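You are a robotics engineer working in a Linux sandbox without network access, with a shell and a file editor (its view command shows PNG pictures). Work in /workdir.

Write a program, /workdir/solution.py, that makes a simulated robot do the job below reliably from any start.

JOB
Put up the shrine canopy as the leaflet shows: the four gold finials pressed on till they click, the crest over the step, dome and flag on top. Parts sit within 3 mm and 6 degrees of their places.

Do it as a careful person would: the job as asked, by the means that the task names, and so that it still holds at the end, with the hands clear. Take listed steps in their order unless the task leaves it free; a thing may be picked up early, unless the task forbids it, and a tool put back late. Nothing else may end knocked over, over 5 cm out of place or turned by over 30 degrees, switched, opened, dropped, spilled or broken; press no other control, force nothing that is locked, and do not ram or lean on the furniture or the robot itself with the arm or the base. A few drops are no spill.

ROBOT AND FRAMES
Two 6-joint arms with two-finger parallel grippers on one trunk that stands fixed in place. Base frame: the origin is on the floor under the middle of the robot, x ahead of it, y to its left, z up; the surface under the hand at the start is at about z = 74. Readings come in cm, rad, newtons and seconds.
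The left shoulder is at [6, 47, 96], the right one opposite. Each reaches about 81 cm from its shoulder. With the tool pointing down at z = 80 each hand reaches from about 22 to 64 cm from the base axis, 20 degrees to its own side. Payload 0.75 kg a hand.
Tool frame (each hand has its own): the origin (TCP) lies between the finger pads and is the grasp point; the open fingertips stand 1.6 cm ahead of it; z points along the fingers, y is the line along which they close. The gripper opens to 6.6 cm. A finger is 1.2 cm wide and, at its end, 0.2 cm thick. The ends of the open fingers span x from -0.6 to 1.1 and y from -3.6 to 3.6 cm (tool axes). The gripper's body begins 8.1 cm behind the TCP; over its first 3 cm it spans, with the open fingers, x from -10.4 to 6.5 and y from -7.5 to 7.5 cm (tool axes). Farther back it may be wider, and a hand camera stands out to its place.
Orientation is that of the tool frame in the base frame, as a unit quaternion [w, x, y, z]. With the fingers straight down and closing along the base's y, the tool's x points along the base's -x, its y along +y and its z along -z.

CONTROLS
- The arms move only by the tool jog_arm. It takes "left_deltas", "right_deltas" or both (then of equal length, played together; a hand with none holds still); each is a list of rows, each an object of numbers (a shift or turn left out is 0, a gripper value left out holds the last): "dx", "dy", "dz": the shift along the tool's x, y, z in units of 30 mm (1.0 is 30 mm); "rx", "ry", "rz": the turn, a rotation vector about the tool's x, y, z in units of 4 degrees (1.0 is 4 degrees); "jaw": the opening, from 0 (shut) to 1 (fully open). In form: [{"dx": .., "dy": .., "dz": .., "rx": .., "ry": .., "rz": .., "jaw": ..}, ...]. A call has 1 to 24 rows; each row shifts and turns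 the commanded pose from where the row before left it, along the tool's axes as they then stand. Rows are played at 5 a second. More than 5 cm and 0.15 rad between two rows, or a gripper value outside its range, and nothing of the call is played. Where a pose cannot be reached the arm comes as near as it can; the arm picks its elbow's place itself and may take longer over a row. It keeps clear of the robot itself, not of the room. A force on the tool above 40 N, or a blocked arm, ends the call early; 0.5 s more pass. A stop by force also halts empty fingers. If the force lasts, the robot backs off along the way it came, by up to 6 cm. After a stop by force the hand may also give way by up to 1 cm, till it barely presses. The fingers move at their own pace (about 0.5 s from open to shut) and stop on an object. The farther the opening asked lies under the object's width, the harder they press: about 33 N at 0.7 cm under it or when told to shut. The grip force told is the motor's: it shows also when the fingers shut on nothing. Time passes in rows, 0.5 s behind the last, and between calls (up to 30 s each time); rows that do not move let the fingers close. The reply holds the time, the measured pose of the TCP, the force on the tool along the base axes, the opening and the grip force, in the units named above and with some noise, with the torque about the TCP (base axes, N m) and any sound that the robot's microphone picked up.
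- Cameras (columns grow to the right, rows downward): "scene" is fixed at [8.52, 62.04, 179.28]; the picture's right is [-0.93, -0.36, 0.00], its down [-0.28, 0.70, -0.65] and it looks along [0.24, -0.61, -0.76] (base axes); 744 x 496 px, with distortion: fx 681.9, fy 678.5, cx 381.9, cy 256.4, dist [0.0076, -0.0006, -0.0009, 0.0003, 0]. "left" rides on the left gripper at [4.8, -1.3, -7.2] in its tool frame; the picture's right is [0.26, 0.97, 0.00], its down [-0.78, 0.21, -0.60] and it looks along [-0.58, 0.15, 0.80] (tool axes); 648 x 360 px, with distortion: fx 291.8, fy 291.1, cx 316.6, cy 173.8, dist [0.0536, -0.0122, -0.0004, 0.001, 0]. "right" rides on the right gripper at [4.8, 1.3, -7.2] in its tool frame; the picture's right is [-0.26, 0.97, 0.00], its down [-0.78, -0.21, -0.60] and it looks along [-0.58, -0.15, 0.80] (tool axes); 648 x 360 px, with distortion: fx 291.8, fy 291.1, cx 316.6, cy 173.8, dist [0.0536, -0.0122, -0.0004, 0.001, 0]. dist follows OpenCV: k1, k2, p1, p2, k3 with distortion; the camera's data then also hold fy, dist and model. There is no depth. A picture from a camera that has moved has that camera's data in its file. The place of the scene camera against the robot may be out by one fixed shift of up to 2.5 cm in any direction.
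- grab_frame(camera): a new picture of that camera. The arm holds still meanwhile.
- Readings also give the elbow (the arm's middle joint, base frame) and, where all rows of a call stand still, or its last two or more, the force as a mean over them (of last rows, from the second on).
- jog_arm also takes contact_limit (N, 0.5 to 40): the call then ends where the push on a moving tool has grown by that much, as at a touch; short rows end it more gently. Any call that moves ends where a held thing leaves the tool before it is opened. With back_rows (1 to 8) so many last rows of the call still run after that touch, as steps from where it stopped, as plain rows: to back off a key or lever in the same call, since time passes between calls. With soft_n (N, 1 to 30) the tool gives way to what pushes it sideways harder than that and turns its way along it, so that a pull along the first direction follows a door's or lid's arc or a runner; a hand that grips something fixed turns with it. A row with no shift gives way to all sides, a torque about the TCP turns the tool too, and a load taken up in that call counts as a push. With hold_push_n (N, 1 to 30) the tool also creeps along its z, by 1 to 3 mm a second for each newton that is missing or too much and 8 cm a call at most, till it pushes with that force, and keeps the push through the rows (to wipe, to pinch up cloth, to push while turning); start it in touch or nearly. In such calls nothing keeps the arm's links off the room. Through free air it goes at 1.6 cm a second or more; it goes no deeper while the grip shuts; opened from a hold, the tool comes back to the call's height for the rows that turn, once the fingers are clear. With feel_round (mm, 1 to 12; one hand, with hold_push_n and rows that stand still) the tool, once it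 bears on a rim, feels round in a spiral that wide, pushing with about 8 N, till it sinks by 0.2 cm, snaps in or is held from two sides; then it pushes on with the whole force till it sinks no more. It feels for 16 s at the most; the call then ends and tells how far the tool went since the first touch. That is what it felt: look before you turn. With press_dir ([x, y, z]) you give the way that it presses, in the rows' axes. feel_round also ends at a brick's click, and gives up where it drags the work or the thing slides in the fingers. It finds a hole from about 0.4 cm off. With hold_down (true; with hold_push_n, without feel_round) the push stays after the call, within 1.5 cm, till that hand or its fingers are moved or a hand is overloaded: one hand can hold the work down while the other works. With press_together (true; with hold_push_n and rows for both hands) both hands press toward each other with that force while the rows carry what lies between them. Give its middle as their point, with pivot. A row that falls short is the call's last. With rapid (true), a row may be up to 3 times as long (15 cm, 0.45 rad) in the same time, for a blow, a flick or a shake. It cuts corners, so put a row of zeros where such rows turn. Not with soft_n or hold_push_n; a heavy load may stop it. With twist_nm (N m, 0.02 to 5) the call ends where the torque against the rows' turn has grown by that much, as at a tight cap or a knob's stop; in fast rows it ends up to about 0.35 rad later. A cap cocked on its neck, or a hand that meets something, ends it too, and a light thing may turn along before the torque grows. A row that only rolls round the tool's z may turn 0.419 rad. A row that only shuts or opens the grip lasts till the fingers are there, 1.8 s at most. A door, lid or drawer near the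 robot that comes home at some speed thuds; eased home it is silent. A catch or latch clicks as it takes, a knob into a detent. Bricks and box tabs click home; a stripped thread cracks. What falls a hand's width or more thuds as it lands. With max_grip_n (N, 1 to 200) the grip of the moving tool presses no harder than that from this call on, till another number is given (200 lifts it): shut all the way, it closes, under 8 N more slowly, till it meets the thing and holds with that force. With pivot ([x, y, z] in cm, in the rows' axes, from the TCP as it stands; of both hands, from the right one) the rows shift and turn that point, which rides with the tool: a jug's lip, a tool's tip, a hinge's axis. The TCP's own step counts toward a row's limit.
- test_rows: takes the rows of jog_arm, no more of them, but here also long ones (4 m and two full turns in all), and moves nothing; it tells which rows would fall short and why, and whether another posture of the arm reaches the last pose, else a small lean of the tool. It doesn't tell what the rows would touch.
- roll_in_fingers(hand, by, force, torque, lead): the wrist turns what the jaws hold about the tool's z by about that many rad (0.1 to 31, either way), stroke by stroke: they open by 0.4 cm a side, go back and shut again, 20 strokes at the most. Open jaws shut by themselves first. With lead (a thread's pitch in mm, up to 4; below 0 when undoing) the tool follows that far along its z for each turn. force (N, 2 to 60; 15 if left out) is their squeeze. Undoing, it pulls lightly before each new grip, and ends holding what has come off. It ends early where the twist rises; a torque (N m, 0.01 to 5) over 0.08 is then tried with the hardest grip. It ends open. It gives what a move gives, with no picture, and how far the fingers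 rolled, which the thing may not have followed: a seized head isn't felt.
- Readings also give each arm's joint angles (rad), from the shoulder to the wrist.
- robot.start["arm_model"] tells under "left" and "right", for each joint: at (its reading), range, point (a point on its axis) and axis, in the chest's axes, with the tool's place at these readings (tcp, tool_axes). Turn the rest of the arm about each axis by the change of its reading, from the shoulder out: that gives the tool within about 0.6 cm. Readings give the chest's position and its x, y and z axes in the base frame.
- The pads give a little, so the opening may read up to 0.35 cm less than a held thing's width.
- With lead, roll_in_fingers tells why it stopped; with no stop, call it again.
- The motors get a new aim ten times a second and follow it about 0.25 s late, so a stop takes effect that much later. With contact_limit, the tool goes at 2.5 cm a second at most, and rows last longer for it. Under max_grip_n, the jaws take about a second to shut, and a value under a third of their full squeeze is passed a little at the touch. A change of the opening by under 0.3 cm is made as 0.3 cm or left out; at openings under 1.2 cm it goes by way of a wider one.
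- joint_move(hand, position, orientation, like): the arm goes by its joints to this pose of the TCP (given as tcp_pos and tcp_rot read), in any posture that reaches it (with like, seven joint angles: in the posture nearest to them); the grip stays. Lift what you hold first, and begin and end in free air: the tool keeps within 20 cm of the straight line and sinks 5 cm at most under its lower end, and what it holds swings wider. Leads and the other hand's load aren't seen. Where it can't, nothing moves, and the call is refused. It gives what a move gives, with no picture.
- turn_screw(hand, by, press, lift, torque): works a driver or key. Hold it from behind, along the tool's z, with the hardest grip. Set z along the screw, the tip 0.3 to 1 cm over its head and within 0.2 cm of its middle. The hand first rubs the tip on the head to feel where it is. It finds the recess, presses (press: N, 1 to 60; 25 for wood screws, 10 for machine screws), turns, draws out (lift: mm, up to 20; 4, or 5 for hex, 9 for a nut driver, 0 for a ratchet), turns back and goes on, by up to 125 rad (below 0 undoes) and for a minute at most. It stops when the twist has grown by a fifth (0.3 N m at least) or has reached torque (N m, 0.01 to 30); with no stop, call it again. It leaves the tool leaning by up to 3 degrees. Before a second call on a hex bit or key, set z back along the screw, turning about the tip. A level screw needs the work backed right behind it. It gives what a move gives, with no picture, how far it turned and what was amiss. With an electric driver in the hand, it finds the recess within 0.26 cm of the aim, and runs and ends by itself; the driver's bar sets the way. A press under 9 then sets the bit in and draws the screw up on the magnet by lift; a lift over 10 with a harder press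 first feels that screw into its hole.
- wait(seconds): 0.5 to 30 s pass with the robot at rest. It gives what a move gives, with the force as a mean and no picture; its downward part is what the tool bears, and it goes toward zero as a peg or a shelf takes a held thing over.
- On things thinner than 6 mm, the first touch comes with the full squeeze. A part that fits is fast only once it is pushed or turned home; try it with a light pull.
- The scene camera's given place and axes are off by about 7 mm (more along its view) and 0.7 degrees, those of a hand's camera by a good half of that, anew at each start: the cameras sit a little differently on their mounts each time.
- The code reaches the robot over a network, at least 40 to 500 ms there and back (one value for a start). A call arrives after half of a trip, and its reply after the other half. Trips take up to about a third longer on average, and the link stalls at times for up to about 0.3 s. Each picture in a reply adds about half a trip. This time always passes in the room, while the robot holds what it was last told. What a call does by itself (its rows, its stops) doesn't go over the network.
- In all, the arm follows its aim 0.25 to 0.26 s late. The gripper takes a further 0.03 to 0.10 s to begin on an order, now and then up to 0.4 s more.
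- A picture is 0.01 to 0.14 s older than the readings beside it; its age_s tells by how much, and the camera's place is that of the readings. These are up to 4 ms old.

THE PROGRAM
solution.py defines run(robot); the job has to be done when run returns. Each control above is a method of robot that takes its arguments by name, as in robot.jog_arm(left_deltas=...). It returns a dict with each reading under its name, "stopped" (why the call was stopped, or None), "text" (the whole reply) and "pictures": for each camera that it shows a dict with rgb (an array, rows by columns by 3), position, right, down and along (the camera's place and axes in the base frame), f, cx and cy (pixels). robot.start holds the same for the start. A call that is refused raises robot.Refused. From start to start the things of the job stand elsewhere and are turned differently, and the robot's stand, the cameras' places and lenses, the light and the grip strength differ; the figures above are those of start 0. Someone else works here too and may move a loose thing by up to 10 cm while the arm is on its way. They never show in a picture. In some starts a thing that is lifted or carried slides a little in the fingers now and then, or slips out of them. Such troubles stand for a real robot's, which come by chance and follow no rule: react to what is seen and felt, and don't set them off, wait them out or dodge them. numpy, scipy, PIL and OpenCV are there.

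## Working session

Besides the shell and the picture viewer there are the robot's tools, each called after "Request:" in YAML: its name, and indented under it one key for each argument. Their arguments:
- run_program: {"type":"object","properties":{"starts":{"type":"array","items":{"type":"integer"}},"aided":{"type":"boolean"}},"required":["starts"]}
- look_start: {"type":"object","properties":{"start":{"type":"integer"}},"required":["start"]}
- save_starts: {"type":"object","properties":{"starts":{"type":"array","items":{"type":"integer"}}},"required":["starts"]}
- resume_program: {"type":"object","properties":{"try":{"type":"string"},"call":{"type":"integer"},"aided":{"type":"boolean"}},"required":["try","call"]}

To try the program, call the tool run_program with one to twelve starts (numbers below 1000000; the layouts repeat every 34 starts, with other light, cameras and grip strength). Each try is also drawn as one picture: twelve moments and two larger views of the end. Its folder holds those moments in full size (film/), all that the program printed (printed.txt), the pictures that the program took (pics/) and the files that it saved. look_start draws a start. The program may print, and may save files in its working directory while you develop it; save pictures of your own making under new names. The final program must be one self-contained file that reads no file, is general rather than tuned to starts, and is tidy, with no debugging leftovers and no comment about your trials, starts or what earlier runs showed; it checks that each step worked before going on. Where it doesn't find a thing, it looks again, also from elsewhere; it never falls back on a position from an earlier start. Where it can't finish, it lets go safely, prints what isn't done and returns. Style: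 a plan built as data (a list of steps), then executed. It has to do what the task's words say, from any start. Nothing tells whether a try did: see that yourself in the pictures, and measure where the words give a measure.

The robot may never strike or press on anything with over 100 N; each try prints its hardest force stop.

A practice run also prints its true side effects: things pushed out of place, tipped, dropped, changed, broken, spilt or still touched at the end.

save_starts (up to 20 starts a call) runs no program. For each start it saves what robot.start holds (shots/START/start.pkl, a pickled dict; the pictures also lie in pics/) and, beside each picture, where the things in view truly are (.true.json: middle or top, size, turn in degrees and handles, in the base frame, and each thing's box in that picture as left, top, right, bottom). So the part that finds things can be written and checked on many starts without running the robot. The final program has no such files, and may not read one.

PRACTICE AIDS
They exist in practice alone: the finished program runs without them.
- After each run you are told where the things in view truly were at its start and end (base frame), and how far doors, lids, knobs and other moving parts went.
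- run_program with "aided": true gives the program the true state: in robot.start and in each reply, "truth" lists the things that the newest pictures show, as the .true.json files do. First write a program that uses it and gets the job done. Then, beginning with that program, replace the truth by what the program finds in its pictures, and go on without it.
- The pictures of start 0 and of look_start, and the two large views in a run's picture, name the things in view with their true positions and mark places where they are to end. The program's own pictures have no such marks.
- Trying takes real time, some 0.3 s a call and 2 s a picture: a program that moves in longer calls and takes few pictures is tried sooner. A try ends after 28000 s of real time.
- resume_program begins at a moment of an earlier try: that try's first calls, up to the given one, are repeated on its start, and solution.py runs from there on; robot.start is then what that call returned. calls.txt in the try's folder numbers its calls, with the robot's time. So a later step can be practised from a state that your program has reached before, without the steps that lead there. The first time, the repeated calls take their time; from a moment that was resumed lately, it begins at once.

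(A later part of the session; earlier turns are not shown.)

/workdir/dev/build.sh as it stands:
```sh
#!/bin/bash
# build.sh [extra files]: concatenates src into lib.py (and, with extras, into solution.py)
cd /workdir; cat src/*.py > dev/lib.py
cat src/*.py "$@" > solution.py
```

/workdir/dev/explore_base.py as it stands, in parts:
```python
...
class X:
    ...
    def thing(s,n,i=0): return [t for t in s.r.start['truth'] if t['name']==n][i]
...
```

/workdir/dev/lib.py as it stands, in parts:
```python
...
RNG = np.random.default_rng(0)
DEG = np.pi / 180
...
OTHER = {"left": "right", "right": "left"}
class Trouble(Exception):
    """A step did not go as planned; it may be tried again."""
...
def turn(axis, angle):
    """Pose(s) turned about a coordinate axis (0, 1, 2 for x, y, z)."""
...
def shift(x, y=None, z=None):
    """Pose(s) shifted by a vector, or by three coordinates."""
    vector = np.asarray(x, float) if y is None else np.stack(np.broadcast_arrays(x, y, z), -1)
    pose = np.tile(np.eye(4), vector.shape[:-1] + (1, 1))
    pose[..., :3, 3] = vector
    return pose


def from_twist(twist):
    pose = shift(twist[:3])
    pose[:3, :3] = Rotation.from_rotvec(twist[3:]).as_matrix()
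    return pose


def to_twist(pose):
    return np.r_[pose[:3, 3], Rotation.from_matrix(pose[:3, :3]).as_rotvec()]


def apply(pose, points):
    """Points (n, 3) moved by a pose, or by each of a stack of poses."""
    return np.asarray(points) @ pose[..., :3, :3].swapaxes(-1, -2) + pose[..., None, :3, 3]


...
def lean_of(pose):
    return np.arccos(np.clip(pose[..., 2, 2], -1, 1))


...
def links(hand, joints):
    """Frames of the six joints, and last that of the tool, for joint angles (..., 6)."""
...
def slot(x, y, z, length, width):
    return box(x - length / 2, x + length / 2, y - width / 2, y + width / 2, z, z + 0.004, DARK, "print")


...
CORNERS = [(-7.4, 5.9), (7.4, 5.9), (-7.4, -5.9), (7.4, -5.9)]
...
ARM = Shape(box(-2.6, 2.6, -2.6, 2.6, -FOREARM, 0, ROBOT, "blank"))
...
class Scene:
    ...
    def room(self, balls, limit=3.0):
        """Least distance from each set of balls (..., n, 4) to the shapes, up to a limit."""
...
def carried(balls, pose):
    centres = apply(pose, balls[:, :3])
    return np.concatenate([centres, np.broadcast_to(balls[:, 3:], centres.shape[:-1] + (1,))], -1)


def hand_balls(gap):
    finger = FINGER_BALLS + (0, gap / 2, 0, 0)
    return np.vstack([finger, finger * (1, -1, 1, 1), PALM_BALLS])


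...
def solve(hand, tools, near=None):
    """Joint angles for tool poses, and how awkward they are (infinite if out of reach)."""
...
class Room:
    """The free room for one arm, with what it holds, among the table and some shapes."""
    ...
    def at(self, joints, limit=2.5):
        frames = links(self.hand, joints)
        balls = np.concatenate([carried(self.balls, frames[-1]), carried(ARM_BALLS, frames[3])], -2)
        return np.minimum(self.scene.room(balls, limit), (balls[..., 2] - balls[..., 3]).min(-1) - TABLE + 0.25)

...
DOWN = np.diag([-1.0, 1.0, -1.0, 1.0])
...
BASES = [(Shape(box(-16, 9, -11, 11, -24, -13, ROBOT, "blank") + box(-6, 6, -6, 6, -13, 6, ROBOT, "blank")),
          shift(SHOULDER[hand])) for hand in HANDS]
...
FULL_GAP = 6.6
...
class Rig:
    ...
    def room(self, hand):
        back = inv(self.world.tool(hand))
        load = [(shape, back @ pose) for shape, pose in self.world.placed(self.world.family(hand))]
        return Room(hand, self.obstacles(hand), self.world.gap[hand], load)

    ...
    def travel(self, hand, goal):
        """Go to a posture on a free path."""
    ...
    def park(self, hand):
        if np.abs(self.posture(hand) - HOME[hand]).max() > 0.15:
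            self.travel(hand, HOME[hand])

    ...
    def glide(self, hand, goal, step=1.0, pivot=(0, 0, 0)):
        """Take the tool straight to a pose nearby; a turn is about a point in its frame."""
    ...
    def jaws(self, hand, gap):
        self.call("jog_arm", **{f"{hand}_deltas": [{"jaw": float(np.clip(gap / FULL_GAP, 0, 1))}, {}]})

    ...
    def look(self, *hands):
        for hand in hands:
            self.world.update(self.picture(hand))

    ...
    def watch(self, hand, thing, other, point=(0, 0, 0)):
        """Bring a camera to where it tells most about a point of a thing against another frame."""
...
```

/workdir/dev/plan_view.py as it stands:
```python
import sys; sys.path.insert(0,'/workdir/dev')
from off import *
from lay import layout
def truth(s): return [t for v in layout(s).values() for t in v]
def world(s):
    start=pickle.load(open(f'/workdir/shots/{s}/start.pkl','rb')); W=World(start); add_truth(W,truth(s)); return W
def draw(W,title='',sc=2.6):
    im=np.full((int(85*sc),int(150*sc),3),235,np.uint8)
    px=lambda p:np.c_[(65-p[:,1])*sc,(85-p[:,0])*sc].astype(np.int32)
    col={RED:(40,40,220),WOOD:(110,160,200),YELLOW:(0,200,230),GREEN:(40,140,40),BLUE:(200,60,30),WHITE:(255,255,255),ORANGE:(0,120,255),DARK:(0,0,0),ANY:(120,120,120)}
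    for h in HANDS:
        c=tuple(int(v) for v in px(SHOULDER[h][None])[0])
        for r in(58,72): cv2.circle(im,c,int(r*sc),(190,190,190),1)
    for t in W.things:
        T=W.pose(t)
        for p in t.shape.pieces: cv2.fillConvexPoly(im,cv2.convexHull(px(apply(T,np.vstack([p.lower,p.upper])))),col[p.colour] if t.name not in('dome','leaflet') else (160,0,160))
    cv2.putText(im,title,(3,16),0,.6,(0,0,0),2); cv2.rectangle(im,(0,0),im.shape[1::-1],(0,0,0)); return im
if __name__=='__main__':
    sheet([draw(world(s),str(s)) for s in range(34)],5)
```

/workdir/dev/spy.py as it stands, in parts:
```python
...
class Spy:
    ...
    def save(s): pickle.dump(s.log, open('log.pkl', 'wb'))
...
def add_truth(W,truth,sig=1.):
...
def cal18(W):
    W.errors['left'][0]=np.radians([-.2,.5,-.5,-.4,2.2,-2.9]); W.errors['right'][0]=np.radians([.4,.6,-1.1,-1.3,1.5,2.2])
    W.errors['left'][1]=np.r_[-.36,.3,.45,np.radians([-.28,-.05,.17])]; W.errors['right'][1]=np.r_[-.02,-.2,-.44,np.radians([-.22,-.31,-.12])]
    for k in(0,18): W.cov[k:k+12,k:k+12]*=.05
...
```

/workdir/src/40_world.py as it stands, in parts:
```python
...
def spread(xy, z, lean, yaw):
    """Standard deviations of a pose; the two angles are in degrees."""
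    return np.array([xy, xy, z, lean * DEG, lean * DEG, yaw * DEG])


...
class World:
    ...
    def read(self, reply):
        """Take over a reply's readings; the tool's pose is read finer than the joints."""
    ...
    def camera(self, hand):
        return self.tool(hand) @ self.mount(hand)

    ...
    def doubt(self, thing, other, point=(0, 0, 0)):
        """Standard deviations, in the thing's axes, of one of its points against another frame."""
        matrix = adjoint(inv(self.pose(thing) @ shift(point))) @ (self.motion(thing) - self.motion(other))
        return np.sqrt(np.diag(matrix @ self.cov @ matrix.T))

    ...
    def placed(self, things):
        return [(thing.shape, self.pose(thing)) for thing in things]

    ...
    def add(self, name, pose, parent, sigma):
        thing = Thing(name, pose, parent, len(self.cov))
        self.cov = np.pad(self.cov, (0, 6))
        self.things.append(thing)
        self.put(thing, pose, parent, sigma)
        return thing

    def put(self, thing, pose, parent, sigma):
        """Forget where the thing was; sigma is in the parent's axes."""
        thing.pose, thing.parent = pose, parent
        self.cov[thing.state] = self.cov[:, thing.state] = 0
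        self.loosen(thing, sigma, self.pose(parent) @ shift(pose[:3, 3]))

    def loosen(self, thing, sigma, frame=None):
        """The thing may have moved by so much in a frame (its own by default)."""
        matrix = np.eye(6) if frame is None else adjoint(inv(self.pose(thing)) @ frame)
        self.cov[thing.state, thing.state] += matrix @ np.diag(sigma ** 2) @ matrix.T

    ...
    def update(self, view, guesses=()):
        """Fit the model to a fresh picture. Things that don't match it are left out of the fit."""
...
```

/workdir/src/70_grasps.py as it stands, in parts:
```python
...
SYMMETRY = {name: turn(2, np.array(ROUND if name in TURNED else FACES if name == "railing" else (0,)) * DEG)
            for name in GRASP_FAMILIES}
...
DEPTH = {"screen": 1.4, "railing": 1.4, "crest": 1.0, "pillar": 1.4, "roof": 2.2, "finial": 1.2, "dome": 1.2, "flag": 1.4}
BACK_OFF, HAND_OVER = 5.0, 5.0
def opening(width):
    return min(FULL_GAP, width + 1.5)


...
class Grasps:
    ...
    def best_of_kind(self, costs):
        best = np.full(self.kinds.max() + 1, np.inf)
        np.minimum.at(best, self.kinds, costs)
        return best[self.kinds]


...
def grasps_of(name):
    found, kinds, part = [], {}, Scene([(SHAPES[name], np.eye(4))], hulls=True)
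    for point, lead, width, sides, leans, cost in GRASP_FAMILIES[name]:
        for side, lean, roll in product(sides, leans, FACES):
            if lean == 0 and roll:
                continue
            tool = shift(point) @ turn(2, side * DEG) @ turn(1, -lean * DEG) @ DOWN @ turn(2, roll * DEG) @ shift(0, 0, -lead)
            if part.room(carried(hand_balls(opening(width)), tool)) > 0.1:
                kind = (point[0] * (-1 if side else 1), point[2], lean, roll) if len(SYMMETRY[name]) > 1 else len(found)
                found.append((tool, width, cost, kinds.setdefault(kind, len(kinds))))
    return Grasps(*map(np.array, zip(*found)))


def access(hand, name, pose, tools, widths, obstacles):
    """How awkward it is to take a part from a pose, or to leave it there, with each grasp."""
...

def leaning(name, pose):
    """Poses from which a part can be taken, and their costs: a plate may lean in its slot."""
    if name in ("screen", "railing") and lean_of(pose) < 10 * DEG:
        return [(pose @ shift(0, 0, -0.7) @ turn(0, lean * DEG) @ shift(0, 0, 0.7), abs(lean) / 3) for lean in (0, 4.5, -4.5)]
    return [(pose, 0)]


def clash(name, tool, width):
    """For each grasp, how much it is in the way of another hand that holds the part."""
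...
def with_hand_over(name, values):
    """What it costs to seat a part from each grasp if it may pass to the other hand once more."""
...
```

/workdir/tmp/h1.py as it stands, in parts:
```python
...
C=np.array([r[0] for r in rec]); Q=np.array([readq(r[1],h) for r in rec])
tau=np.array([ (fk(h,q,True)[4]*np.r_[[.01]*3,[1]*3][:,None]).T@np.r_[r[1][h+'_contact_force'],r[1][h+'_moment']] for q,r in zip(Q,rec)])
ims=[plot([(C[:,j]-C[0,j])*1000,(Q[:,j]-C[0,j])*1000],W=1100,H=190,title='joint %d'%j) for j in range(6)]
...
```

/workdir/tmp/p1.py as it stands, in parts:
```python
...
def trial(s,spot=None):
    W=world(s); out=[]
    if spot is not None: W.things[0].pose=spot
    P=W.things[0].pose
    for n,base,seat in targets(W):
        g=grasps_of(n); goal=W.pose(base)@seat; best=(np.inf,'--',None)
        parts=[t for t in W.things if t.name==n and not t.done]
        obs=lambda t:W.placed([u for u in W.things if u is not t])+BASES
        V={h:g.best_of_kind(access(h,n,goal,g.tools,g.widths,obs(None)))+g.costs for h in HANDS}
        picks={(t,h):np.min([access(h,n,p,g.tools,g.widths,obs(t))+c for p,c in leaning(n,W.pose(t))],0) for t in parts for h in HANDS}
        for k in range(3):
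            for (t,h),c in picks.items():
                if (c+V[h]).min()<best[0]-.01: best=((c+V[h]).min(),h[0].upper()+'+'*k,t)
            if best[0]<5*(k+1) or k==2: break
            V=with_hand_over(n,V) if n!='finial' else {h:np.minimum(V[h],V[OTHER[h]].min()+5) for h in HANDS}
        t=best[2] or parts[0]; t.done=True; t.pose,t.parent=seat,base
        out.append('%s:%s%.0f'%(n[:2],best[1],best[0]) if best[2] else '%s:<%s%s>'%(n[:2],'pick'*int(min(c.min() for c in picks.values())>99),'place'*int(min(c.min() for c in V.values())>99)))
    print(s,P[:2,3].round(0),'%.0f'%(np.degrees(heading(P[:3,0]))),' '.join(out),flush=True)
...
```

```bash
cd /workdir && python3 - <<'EOF'
s=open('src/40_world.py').read()
s=s.replace('''    def put(self, thing, pose, parent, sigma):
        """Forget where the thing was; sigma is in the parent's axes."""
        thing.pose, thing.parent = pose, parent
        self.cov[thing.state] = self.cov[:, thing.state] = 0
        self.loosen(thing, sigma, self.pose(parent) @ shift(pose[:3, 3]))
''','''    def put(self, thing, pose, parent, sigma):
        """Forget where the thing was; sigma is in the parent's axes, and about the TCP in a hand."""
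        thing.pose, thing.parent = pose, parent
        self.cov[thing.state] = self.cov[:, thing.state] = 0
        self.loosen(thing, sigma, self.pose(parent) @ shift(pose[:3, 3] * (parent not in HANDS)))
''')
open('src/40_world.py','w').write(s)
s=open('src/70_grasps.py').read()
s=s.replace("if part.room(carried(hand_balls(opening(width)), tool)) > 0.1:","if part.room(carried(hand_balls(opening(width)), tool @ shift(0, 0, [0, -1.5, -3]))).min() > 0.1:")
s=s.replace('''            return [(pose''','''XX''')
s=s.replace('''def leaning(name, pose):
    """Poses from which a part can be taken, and their costs: a plate may lean in its slot."""
    if name in ("screen", "railing") and lean_of(pose) < 10 * DEG:
        return [(pose @ shift(0, 0, -0.7) @ turn(0, lean * DEG) @ shift(0, 0, 0.7), abs(lean) / 3) for lean in (0, 4.5, -4.5)]
    return [(pose, 0)]
''','''def leanings(part):
    """How a part may be leant as it is taken, and what that costs: a plate has play in its slot."""
    leans = (0, 4.5, -4.5) if part.name in ("screen", "railing") and part.parent is not None else (0,)
    return [(shift(0, 0, -0.7) @ turn(0, lean * DEG) @ shift(0, 0, 0.7), abs(lean) / 3) for lean in leans]
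''')
open('src/70_grasps.py','w').write(s)
s=open('tmp/p1.py').read()
s=s.replace("access(h,n,p,g.tools,g.widths,obs(t))+c for p,c in leaning(n,W.pose(t))","access(h,n,W.pose(t)@p,g.tools,g.widths,obs(t))+c for p,c in leanings(t)")
open('tmp/p1.py','w').write(s)
EOF
cat > src/80_handling.py <<'EOF'
# ---------------------------------------------------------------- handling the parts

GRIPPED = np.array([0.15, 0.08, 0.15, 1.2 * DEG, 2.5 * DEG, 1.2 * DEG])
SLIPPED = np.array([0.1, 0.015, 0.1, 0.3 * DEG, 1.5 * DEG, 0.3 * DEG])
BUMPED = spread(0.06, 0.002, 0.01, 0.3)
# Half the length of a plate's tab, and the tilt at which its first corner goes in.
TABS = {"screen": (5.0, 5 * DEG), "railing": (3.2, 7 * DEG), "crest": (2.0, 9 * DEG)}


@dataclass
class Place:
    """A seat on a base, and the turns of a part under which it fits there."""
    base: Thing
    seat: np.ndarray
    turns: np.ndarray


class Handler(Rig):
    """Takes parts, passes them from hand to hand, and seats them."""

    def __init__(self, robot):
        super().__init__(robot)
        self.width = dict.fromkeys(HANDS, 0.0)

    def fixed(self, part):
        """What stays in the way when both arms have made room."""
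        return self.world.placed([t for t in self.world.things if t is not part]) + BASES

    def seating_costs(self, part, place):
        grasps, goal = grasps_of(part.name), self.world.pose(place.base) @ place.seat
        turns = place.turns if len(place.turns) > len(SYMMETRY[part.name]) else place.turns[:1]
        return {hand: grasps.costs + grasps.best_of_kind(np.min(
            [access(hand, part.name, goal @ spin, grasps.tools, grasps.widths, self.fixed(part)) for spin in turns], 0))
            for hand in HANDS}

    def choose(self, parts, place):
        """The part, hand, leaning and grasp with which a place is filled most easily."""
        name, grasps = parts[0].name, grasps_of(parts[0].name)
        takes = [(part, hand, lean, extra + access(hand, name, self.world.pose(part) @ lean, grasps.tools,
                                                   grasps.widths, self.fixed(part)))
                 for part in parts for hand in HANDS for lean, extra in leanings(part)]
        values = self.seating_costs(parts[0], place)
        for passes in range(3):
            part, hand, lean, costs = min(takes, key=lambda take: (take[3] + values[take[1]]).min())
            costs = costs + values[hand]
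            if costs.min() < HAND_OVER * (passes + 1) + 2 or (passes == 2 and np.isfinite(costs.min())):
                return part, hand, lean, costs.argmin()
            values = with_hand_over(name, values)
        raise Trouble(f"no grasp leads from the {name} to its place")

    def reach_for(self, hand, part, grasp, width):
        """Bring the open fingers round a part, guided by their own camera."""
        world = self.world
        self.jaws(hand, opening(width))
        joints, cost = solve(hand, world.pose(part) @ grasp)
        joints, apart = solve(hand, world.pose(part) @ grasp @ shift(0, 0, -BACK_OFF), joints)
        if np.isinf(cost + apart):
            raise Trouble(f"the {part.name} is out of reach")
        self.travel(hand, joints)
        for back in (2.0, 0):
            self.look(hand)
            self.glide(hand, world.pose(part) @ grasp @ shift(0, 0, -back))
        miss = (world.pose(part) @ grasp - world.tool(hand))[:3, 3]
        if norm(miss) > 0.15:
            self.glide(hand, world.pose(part) @ grasp)

    def grip(self, hand, part, grasp, width):
        """Shut the fingers; they centre the part and turn it to lie flat between them."""
        world = self.world
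        self.jaws(hand, 0)
        if not width - 0.55 < world.gap[hand] < width + 0.35 or world.gap[hand] < 0.05:
            self.jaws(hand, opening(width))
            self.glide(hand, world.tool(hand) @ shift(0, 0, -BACK_OFF))
            raise Trouble(f"the fingers did not get hold of the {part.name}")
        self.width[hand] = world.gap[hand]
        off = to_twist(inv(world.tool(hand)) @ world.pose(part) @ grasp)
        return from_twist(off * (1, 0, 1, 0, 1, 0))

    def pick(self, hand, part, lean, index):
        world, grasps = self.world, grasps_of(part.name)
        grasp, width, base = grasps.tools[index], grasps.widths[index], part.parent
        self.park(OTHER[hand])
        self.reach_for(hand, part, lean @ grasp, width)
        world.put(part, self.grip(hand, part, lean @ grasp, width) @ inv(grasp), hand, GRIPPED)
        self.glide(hand, shift(0, 0, DEPTH[part.name] + 2) @ world.tool(hand), step=0.6)
        if base is not None:
            world.loosen(base, 2 * BUMPED)
        self.look(hand)

    def let_go(self, hand):
        self.jaws(hand, opening(self.width[hand] + 0.1))

    def back_off(self, hand):
        self.glide(hand, self.world.tool(hand) @ shift(0, 0, -BACK_OFF))

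    def meeting(self, giver, part, grasp):
        """Postures of both arms in which the taker can come for the part in a grasp."""
        world, taker, count = self.world, OTHER[giver], 4000
        front = min(world.pose(t)[0, 3] for t in world.things if t.name == "tray") - 12
        poses = shift(RNG.uniform((front, -20, 88), (front + 16, 20, 112), (count, 3)))
        poses[:, :3, :3] = Rotation.random(count, RNG).as_matrix()
        cost, postures = 0.06 * (poses[:, 2, 3] - 88), {}
        for hand, tool in ((giver, inv(part.pose)), (taker, grasp)):
            joints, awkward = solve(hand, poses @ tool)
            back, apart = solve(hand, poses @ tool @ shift(0, 0, -BACK_OFF), joints)
            cost += awkward + np.where((apart < 0.8) & (back[:, 4] * joints[:, 4] > 0.05), 0, np.inf)
            postures[hand] = np.stack([joints, back], 1)
        cost += 0.1 * np.abs(postures[giver][:, 0] - self.posture(giver)).sum(1)
        rooms = {giver: Room(giver, self.fixed(part), self.width[giver], [(part.shape, part.pose)]),
                 taker: Room(taker, self.fixed(part), FULL_GAP)}
        for k in np.argsort(cost)[:min(60, np.isfinite(cost).sum())]:
            arm = Room(taker, [(ARM, links(giver, postures[giver][k, 0])[3])], FULL_GAP)
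            if all(rooms[h].at(postures[h][k], 4).min() > 3 for h in HANDS) and arm.at(postures[taker][k]).min() > 2:
                return postures[giver][k, 0]
        return None

    def hand_over(self, giver, part, values):
        """Pass a part to the other hand, in the grasp from which it is seated most easily."""
        world, grasps, taker = self.world, grasps_of(part.name), OTHER[giver]
        costs = values[taker] + clash(part.name, inv(part.pose), self.width[giver] + 0.1)
        for index in np.argsort(costs)[:min(12, np.isfinite(costs).sum())]:
            grasp, width = grasps.tools[index], grasps.widths[index]
            posture = self.meeting(giver, part, grasp)
            if posture is not None:
                break
        else:
            raise Trouble(f"the {part.name} cannot be passed to the other hand")
        self.park(taker)
        self.travel(giver, posture)
        world.loosen(part, SLIPPED, world.tool(giver))
        self.look(giver)
        self.watch(taker, part, taker, grasp[:3, 3])
        self.look(taker)
        self.reach_for(taker, part, grasp, width)
        pose = self.grip(taker, part, grasp, width) @ inv(grasp)
        self.let_go(giver)
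        world.put(part, pose, taker, GRIPPED)
        self.back_off(giver)
        self.look(giver, taker)

    def seating_turn(self, hand, part, place):
        """The turn of the held part under which this hand can seat it best, and the cost."""
        goal = self.world.pose(place.base) @ place.seat
        costs = access(hand, part.name, goal, place.turns @ inv(part.pose),
                       np.full(len(place.turns), self.width[hand] + 0.1), self.fixed(part))
        return place.turns[costs.argmin()], costs.min()

    def insert(self, hand, part, base, seat):
        """Bring the held part's tip into its hole, under both cameras, and lower it."""
        world, depth, other = self.world, DEPTH[part.name], OTHER[hand]
        half, tilt = TABS.get(part.name, (0, 0))
        side = 1 if inv(part.pose)[0, 3] > 0 else -1
        tip = np.array([side * half, 0, -depth])

        def tool_for(height, share=1.0, inward=0.0):
            corner = shift(side * (half - inward), 0, height) @ turn(1, side * tilt * share) @ shift(-tip)
            return world.pose(base) @ seat @ corner @ inv(part.pose)

        def tip_now():
            return apply(inv(world.pose(base) @ seat) @ world.pose(part), [tip])[0] - (side * half, 0, 0)

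        def measure(touched):
            if touched:
                world.loosen(part, SLIPPED, world.tool(hand))
                world.loosen(base, BUMPED)
            self.look(hand, other)
            print('   tip', tip_now(), 'doubt', world.doubt(part, base, tip)[:3], 'rot', np.degrees(to_twist(inv(world.pose(base) @ seat) @ world.pose(part))[3:]), self.reply[hand + '_contact_force'], part.seen, base.seen)

        inward = 0.3 * bool(half)
        joints, cost = solve(hand, tool_for(-depth, 0))
        joints, apart = solve(hand, tool_for(2.0, 1, inward), joints)
        self.park(other)
        self.travel(hand, joints)
        world.loosen(part, SLIPPED, world.tool(hand))
        self.look(hand)
        self.watch(other, part, base, tip)
        measure(False)
        for attempt in range(8):
            self.glide(hand, tool_for(0.5, 1, inward), pivot=apply(part.pose, [tip])[0])
            measure(attempt > 0)
            self.glide(hand, tool_for(-0.45, 1, inward), step=0.35)
            measure(True)
            if tip_now()[2] < -0.22:
                break
            self.glide(hand, shift(0, 0, 1.0) @ world.tool(hand))
        else:
            raise Trouble(f"the {part.name} does not go in")
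        if half:
            self.glide(hand, tool_for(-0.5 * depth, 0.6, -0.15), step=0.3, pivot=apply(part.pose, [tip])[0])
            measure(True)
        self.glide(hand, tool_for(-depth - 0.1, 0), step=0.4, pivot=apply(part.pose, [tip])[0])
        measure(True)

    def bring(self, parts, place):
        world = self.world
        part, hand, lean, index = self.choose(parts, place)
        print(part.name, hand, index, np.degrees(lean_of(grasps_of(part.name).tools[index] @ DOWN)).round(), grasps_of(part.name).tools[index][:3, 3])
        self.pick(hand, part, lean, index)
        for _ in range(4):
            spin, cost = self.seating_turn(hand, part, place)
            if cost < 12:
                break
            values = self.seating_costs(part, place)
            self.hand_over(hand, part, with_hand_over(part.name, values))
            hand = OTHER[hand]
        else:
            raise Trouble(f"found no grasp in which the {part.name} can be seated")
        self.insert(hand, part, place.base, place.seat @ spin)
        self.let_go(hand)
        world.put(part, place.seat @ spin, place.base, spread(0.1, 0.3, 2, 1))
        self.back_off(hand)
        self.look(hand, OTHER[hand])
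        print('   seated', to_twist(inv(place.seat @ spin) @ part.pose) * (1, 1, 1, 57, 57, 57), part.seen)
        part.done = True
        return part


EOF
cat >> dev/spy.py <<'EOF'
def record(r, W):
    """keep a snapshot of the model after each picture, for overlays"""
    r.snaps = []; update = W.update
    def wrapped(view, *a, **k):
        out = update(view, *a, **k)
        n = sum(1 for l in r.log if l[0] == 'grab_frame')
        r.snaps.append(dict(call=len(r.log) - 1, hand=view.hand, joints=dict(W.joints), gap=dict(W.gap), errors={h: e.copy() for h, e in W.errors.items()}, measured_at=dict(W.measured_at),
                            things=[(t.name, W.pose(t), t.seen) for t in W.things]))
        return out
    W.update = wrapped
def finish(r):
    r.save(); pickle.dump(getattr(r, 'snaps', []), open('snaps.pkl', 'wb')); print('cpu %.0f s' % time.process_time())
EOF
cat > tmp/go.py <<'EOF'
def run(robot):
    r=Spy(robot); R=Handler(r); W=R.world; cal18(W); add_truth(W,r.start['truth']); record(r,W)
    P=W.things[0]; by=lambda n:[t for t in W.things if t.name==n and not t.done]
    W.add('leaflet',shift(P.pose[0,3]+20,P.pose[1,3],74)@turn(2,-np.pi/2),None,spread(.01,.01,.01,.01))
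    def put(n,base,seat):
        print('==',n,len(r.log)); return R.bring(by(n),Place(base,seat,SYMMETRY[n]))
    try:
        for h in HANDS: R.park(h)
        put('screen',P,shift(0,5.9,2.8))
        put('railing',P,shift(-7.4,0,2.8)@turn(2,np.pi/2))
        put('railing',P,shift(7.4,0,2.8)@turn(2,np.pi/2))
        for k in(1,0,3,2): put('pillar',P,shift(*CORNERS[k],2.8))
    except Exception: traceback.print_exc()
    finally: finish(r)
EOF
dev/build.sh dev/spy.py tmp/go.py
```

```text
(no output)
```

Request:
run_program:
  starts: [18]
  aided: true

```text
start 18: the program ran to its end; ended at 211 s after 204 calls; force stops 0; side effects: makhar pillar is still touched; picture: runs/019_start18/film.png
truly, at the start (base frame, cm): canopy plinth middle [43.3, 2.9, 75.4], turned -87.0 degrees; pillar middle [45.9, 40.9, 82.4], turned -87.0 degrees; pillar middle [46.3, 35.3, 82.4], turned -87.0 degrees; pillar middle [46.6, 29.7, 82.4], turned -87.0 degrees; pillar middle [46.9, 24.1, 82.4], turned -87.0 degrees; back screen middle [53.4, 32.9, 80.7], turned -87.0 degrees; side railing middle [38.6, 38.0, 77.2], turned -87.0 degrees; side railing middle [39.3, 26.1, 77.2], turned -87.0 degrees; canopy roof middle [50.1, -27.0, 77.7], turned -87.0 degrees; dome middle [33.7, -11.9, 77.1], turned -87.0 degrees; saffron flag middle [56.1, -9.7, 74.4], turned 81.0 degrees; crest middle [35.9, -34.3, 77.6], turned -87.0 degrees; gold finial middle [31.5, 40.0, 77.7], turned -87.0 degrees; gold finial middle [31.8, 34.4, 77.7], turned -87.0 degrees; gold finial middle [32.1, 28.9, 77.7], turned -87.0 degrees; gold finial middle [32.4, 23.3, 77.7], turned -87.0 degrees
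truly, at the end (base frame, cm): canopy plinth middle [43.4, 2.7, 75.4], turned -86.0 degrees; pillar middle [51.0, -4.1, 85.3], turned 9.0 degrees; pillar middle [46.3, 35.3, 82.4], turned -87.0 degrees; pillar middle [46.6, 29.7, 82.4], turned -87.0 degrees; pillar middle [46.9, 24.1, 82.4], turned -87.0 degrees; back screen middle [50.2, 3.2, 81.5], turned -87.0 degrees; side railing middle [44.7, -4.6, 78.0], turned 4.0 degrees; side railing middle [43.9, 10.2, 78.0], turned -176.0 degrees; canopy roof middle [50.1, -27.0, 77.7], turned -87.0 degrees; dome middle [33.7, -11.9, 77.1], turned -87.0 degrees; saffron flag middle [56.1, -9.7, 74.4], turned 81.0 degrees; crest middle [35.9, -34.3, 77.6], turned -87.0 degrees; gold finial middle [31.5, 40.0, 77.7], turned -87.0 degrees; gold finial middle [31.8, 34.5, 77.7], turned -87.0 degrees; gold finial middle [32.1, 28.9, 77.7], turned -87.0 degrees; gold finial middle [32.4, 23.3, 77.7], turned -87.0 degrees
3, 1.8] (73, 112) (92, 104)
   tip [ 0.11 -0.02  0.68] doubt [0.02 0.02 0.02] rot [-0.17 -0.06 -0.35] [3.4, -3.4, 4.8] (74, 107) (91, 105)
   tip [ 0.16 -0.05  0.21] doubt [0.03 0.03 0.03] rot [ 0.8  -0.02  0.14] [10.7, -8.8, 9.0] (59, 96) (90, 104)
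   tip [0.07 0.06 0.37] doubt [0.03 0.03 0.03] rot [-0.11 -0.29  0.05] [16.5, -16.0, -1.3] (67, 101) (91, 104)
   tip [0.2  0.07 0.2 ] doubt [0.03 0.03 0.03] rot [0.83 0.16 0.27] [-12.9, 11.9, 3.8] (64, 103) (87, 102)
   tip [0.05 0.05 0.36] doubt [0.03 0.03 0.03] rot [-0.12  0.13  0.04] [17.7, -16.5, -2.6] (69, 106) (88, 105)
   tip [ 0.17 -0.17  0.19] doubt [0.03 0.04 0.03] rot [-0.19 -0.15 -0.28] [2.6, -1.5, 6.1] (76, 105) (83, 101)
   tip [ 0.09 -0.06  0.79] doubt [0.03 0.03 0.03] rot [-0.16 -0.02 -0.32] [15.0, -15.7, -1.2] (72, 108) (95, 108)
   tip [ 0.38 -0.19  0.19] doubt [0.03 0.04 0.03] rot [ 0.57 -0.42 -0.19] [5.6, -5.1, 8.7] (63, 95) (83, 99)
   tip [0.25 0.12 0.43] doubt [0.03 0.04 0.03] rot [ 0.22 -0.53  0.13] [17.2, -16.5, -2.7] (70, 104) (89, 103)
   tip [ 0.31 -0.02  0.19] doubt [0.03 0.04 0.03] rot [-0.17 -0.62 -0.17] [-3.1, 1.8, 6.9] (75, 109) (87, 102)
   tip [0.26 0.1  0.3 ] doubt [0.03 0.03 0.03] rot [ 0.04 -0.15 -0.04] [-13.4, 13.5, 0.4] (65, 99) (92, 103)
   tip [ 0.3  -0.11  0.17] doubt [0.03 0.04 0.03] rot [ 0.26 -0.07 -0.32] [-1.4, 2.9, 5.9] (63, 108) (82, 102)
   tip [0.06 0.07 0.2 ] doubt [0.03 0.04 0.03] rot [ 0.16 -0.01 -0.47] [15.6, -15.1, -2.2] (60, 99) (90, 106)
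   tip [ 0.08 -0.05  0.09] doubt [0.03 0.04 0.03] rot [0.83 0.1  0.24] [8.8, -8.6, 7.7] (63, 101) (87, 103)
   tip [0.25 0.08 0.62] doubt [0.03 0.04 0.03] rot [-0.36 -0.25 -0.12] [15.2, -14.9, -3.8] (62, 103) (95, 109)
   tip [0.2  0.14 0.1 ] doubt [0.03 0.04 0.03] rot [0.84 0.   0.19] [-0.4, 1.0, 6.4] (71, 98) (87, 105)
Traceback (most recent call last):
  File "solution.py", line 1471, in run
    for k in(1,0,3,2): put('pillar',P,shift(*CORNERS[k],2.8))
                       ~~~^^^^^^^^^^^^^^^^^^^^^^^^^^^^^^^^^^^
  File "solution.py", line 1465, in put
    print('==',n,len(r.log)); return R.bring(by(n),Place(base,seat,SYMMETRY[n]))
                                     ~~~~~~~^^^^^^^^^^^^^^^^^^^^^^^^^^^^^^^^^^^^
  File "solution.py", line 1397, in bring
    self.insert(hand, part, place.base, place.seat @ spin)
    ~~~~~~~~~~~^^^^^^^^^^^^^^^^^^^^^^^^^^^^^^^^^^^^^^^^^^^
  File "solution.py", line 1376, in insert
    raise Trouble(f"the {part.name} does not go in")
<run_path>.Trouble: the pillar does not go in
cpu 13 s
```

```bash
cd /workdir; wc -l src/*.py dev/*.py tmp/go.py
```

```text
    30 src/00_head.py
   108 src/10_maths.py
   176 src/20_shapes.py
   214 src/30_vision.py
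   256 src/40_world.py
   107 src/50_room.py
   179 src/60_rig.py
   119 src/70_grasps.py
   217 src/80_handling.py
    11 dev/crop.py
    25 dev/e18.py
    90 dev/explore_base.py
    34 dev/kin.py
     8 dev/lay.py
  1406 dev/lib.py
    14 dev/mont.py
    56 dev/off.py
    19 dev/plan_view.py
    15 dev/plot.py
    53 dev/spy.py
    98 dev/vis0.py
    14 tmp/go.py
  3249 total
```

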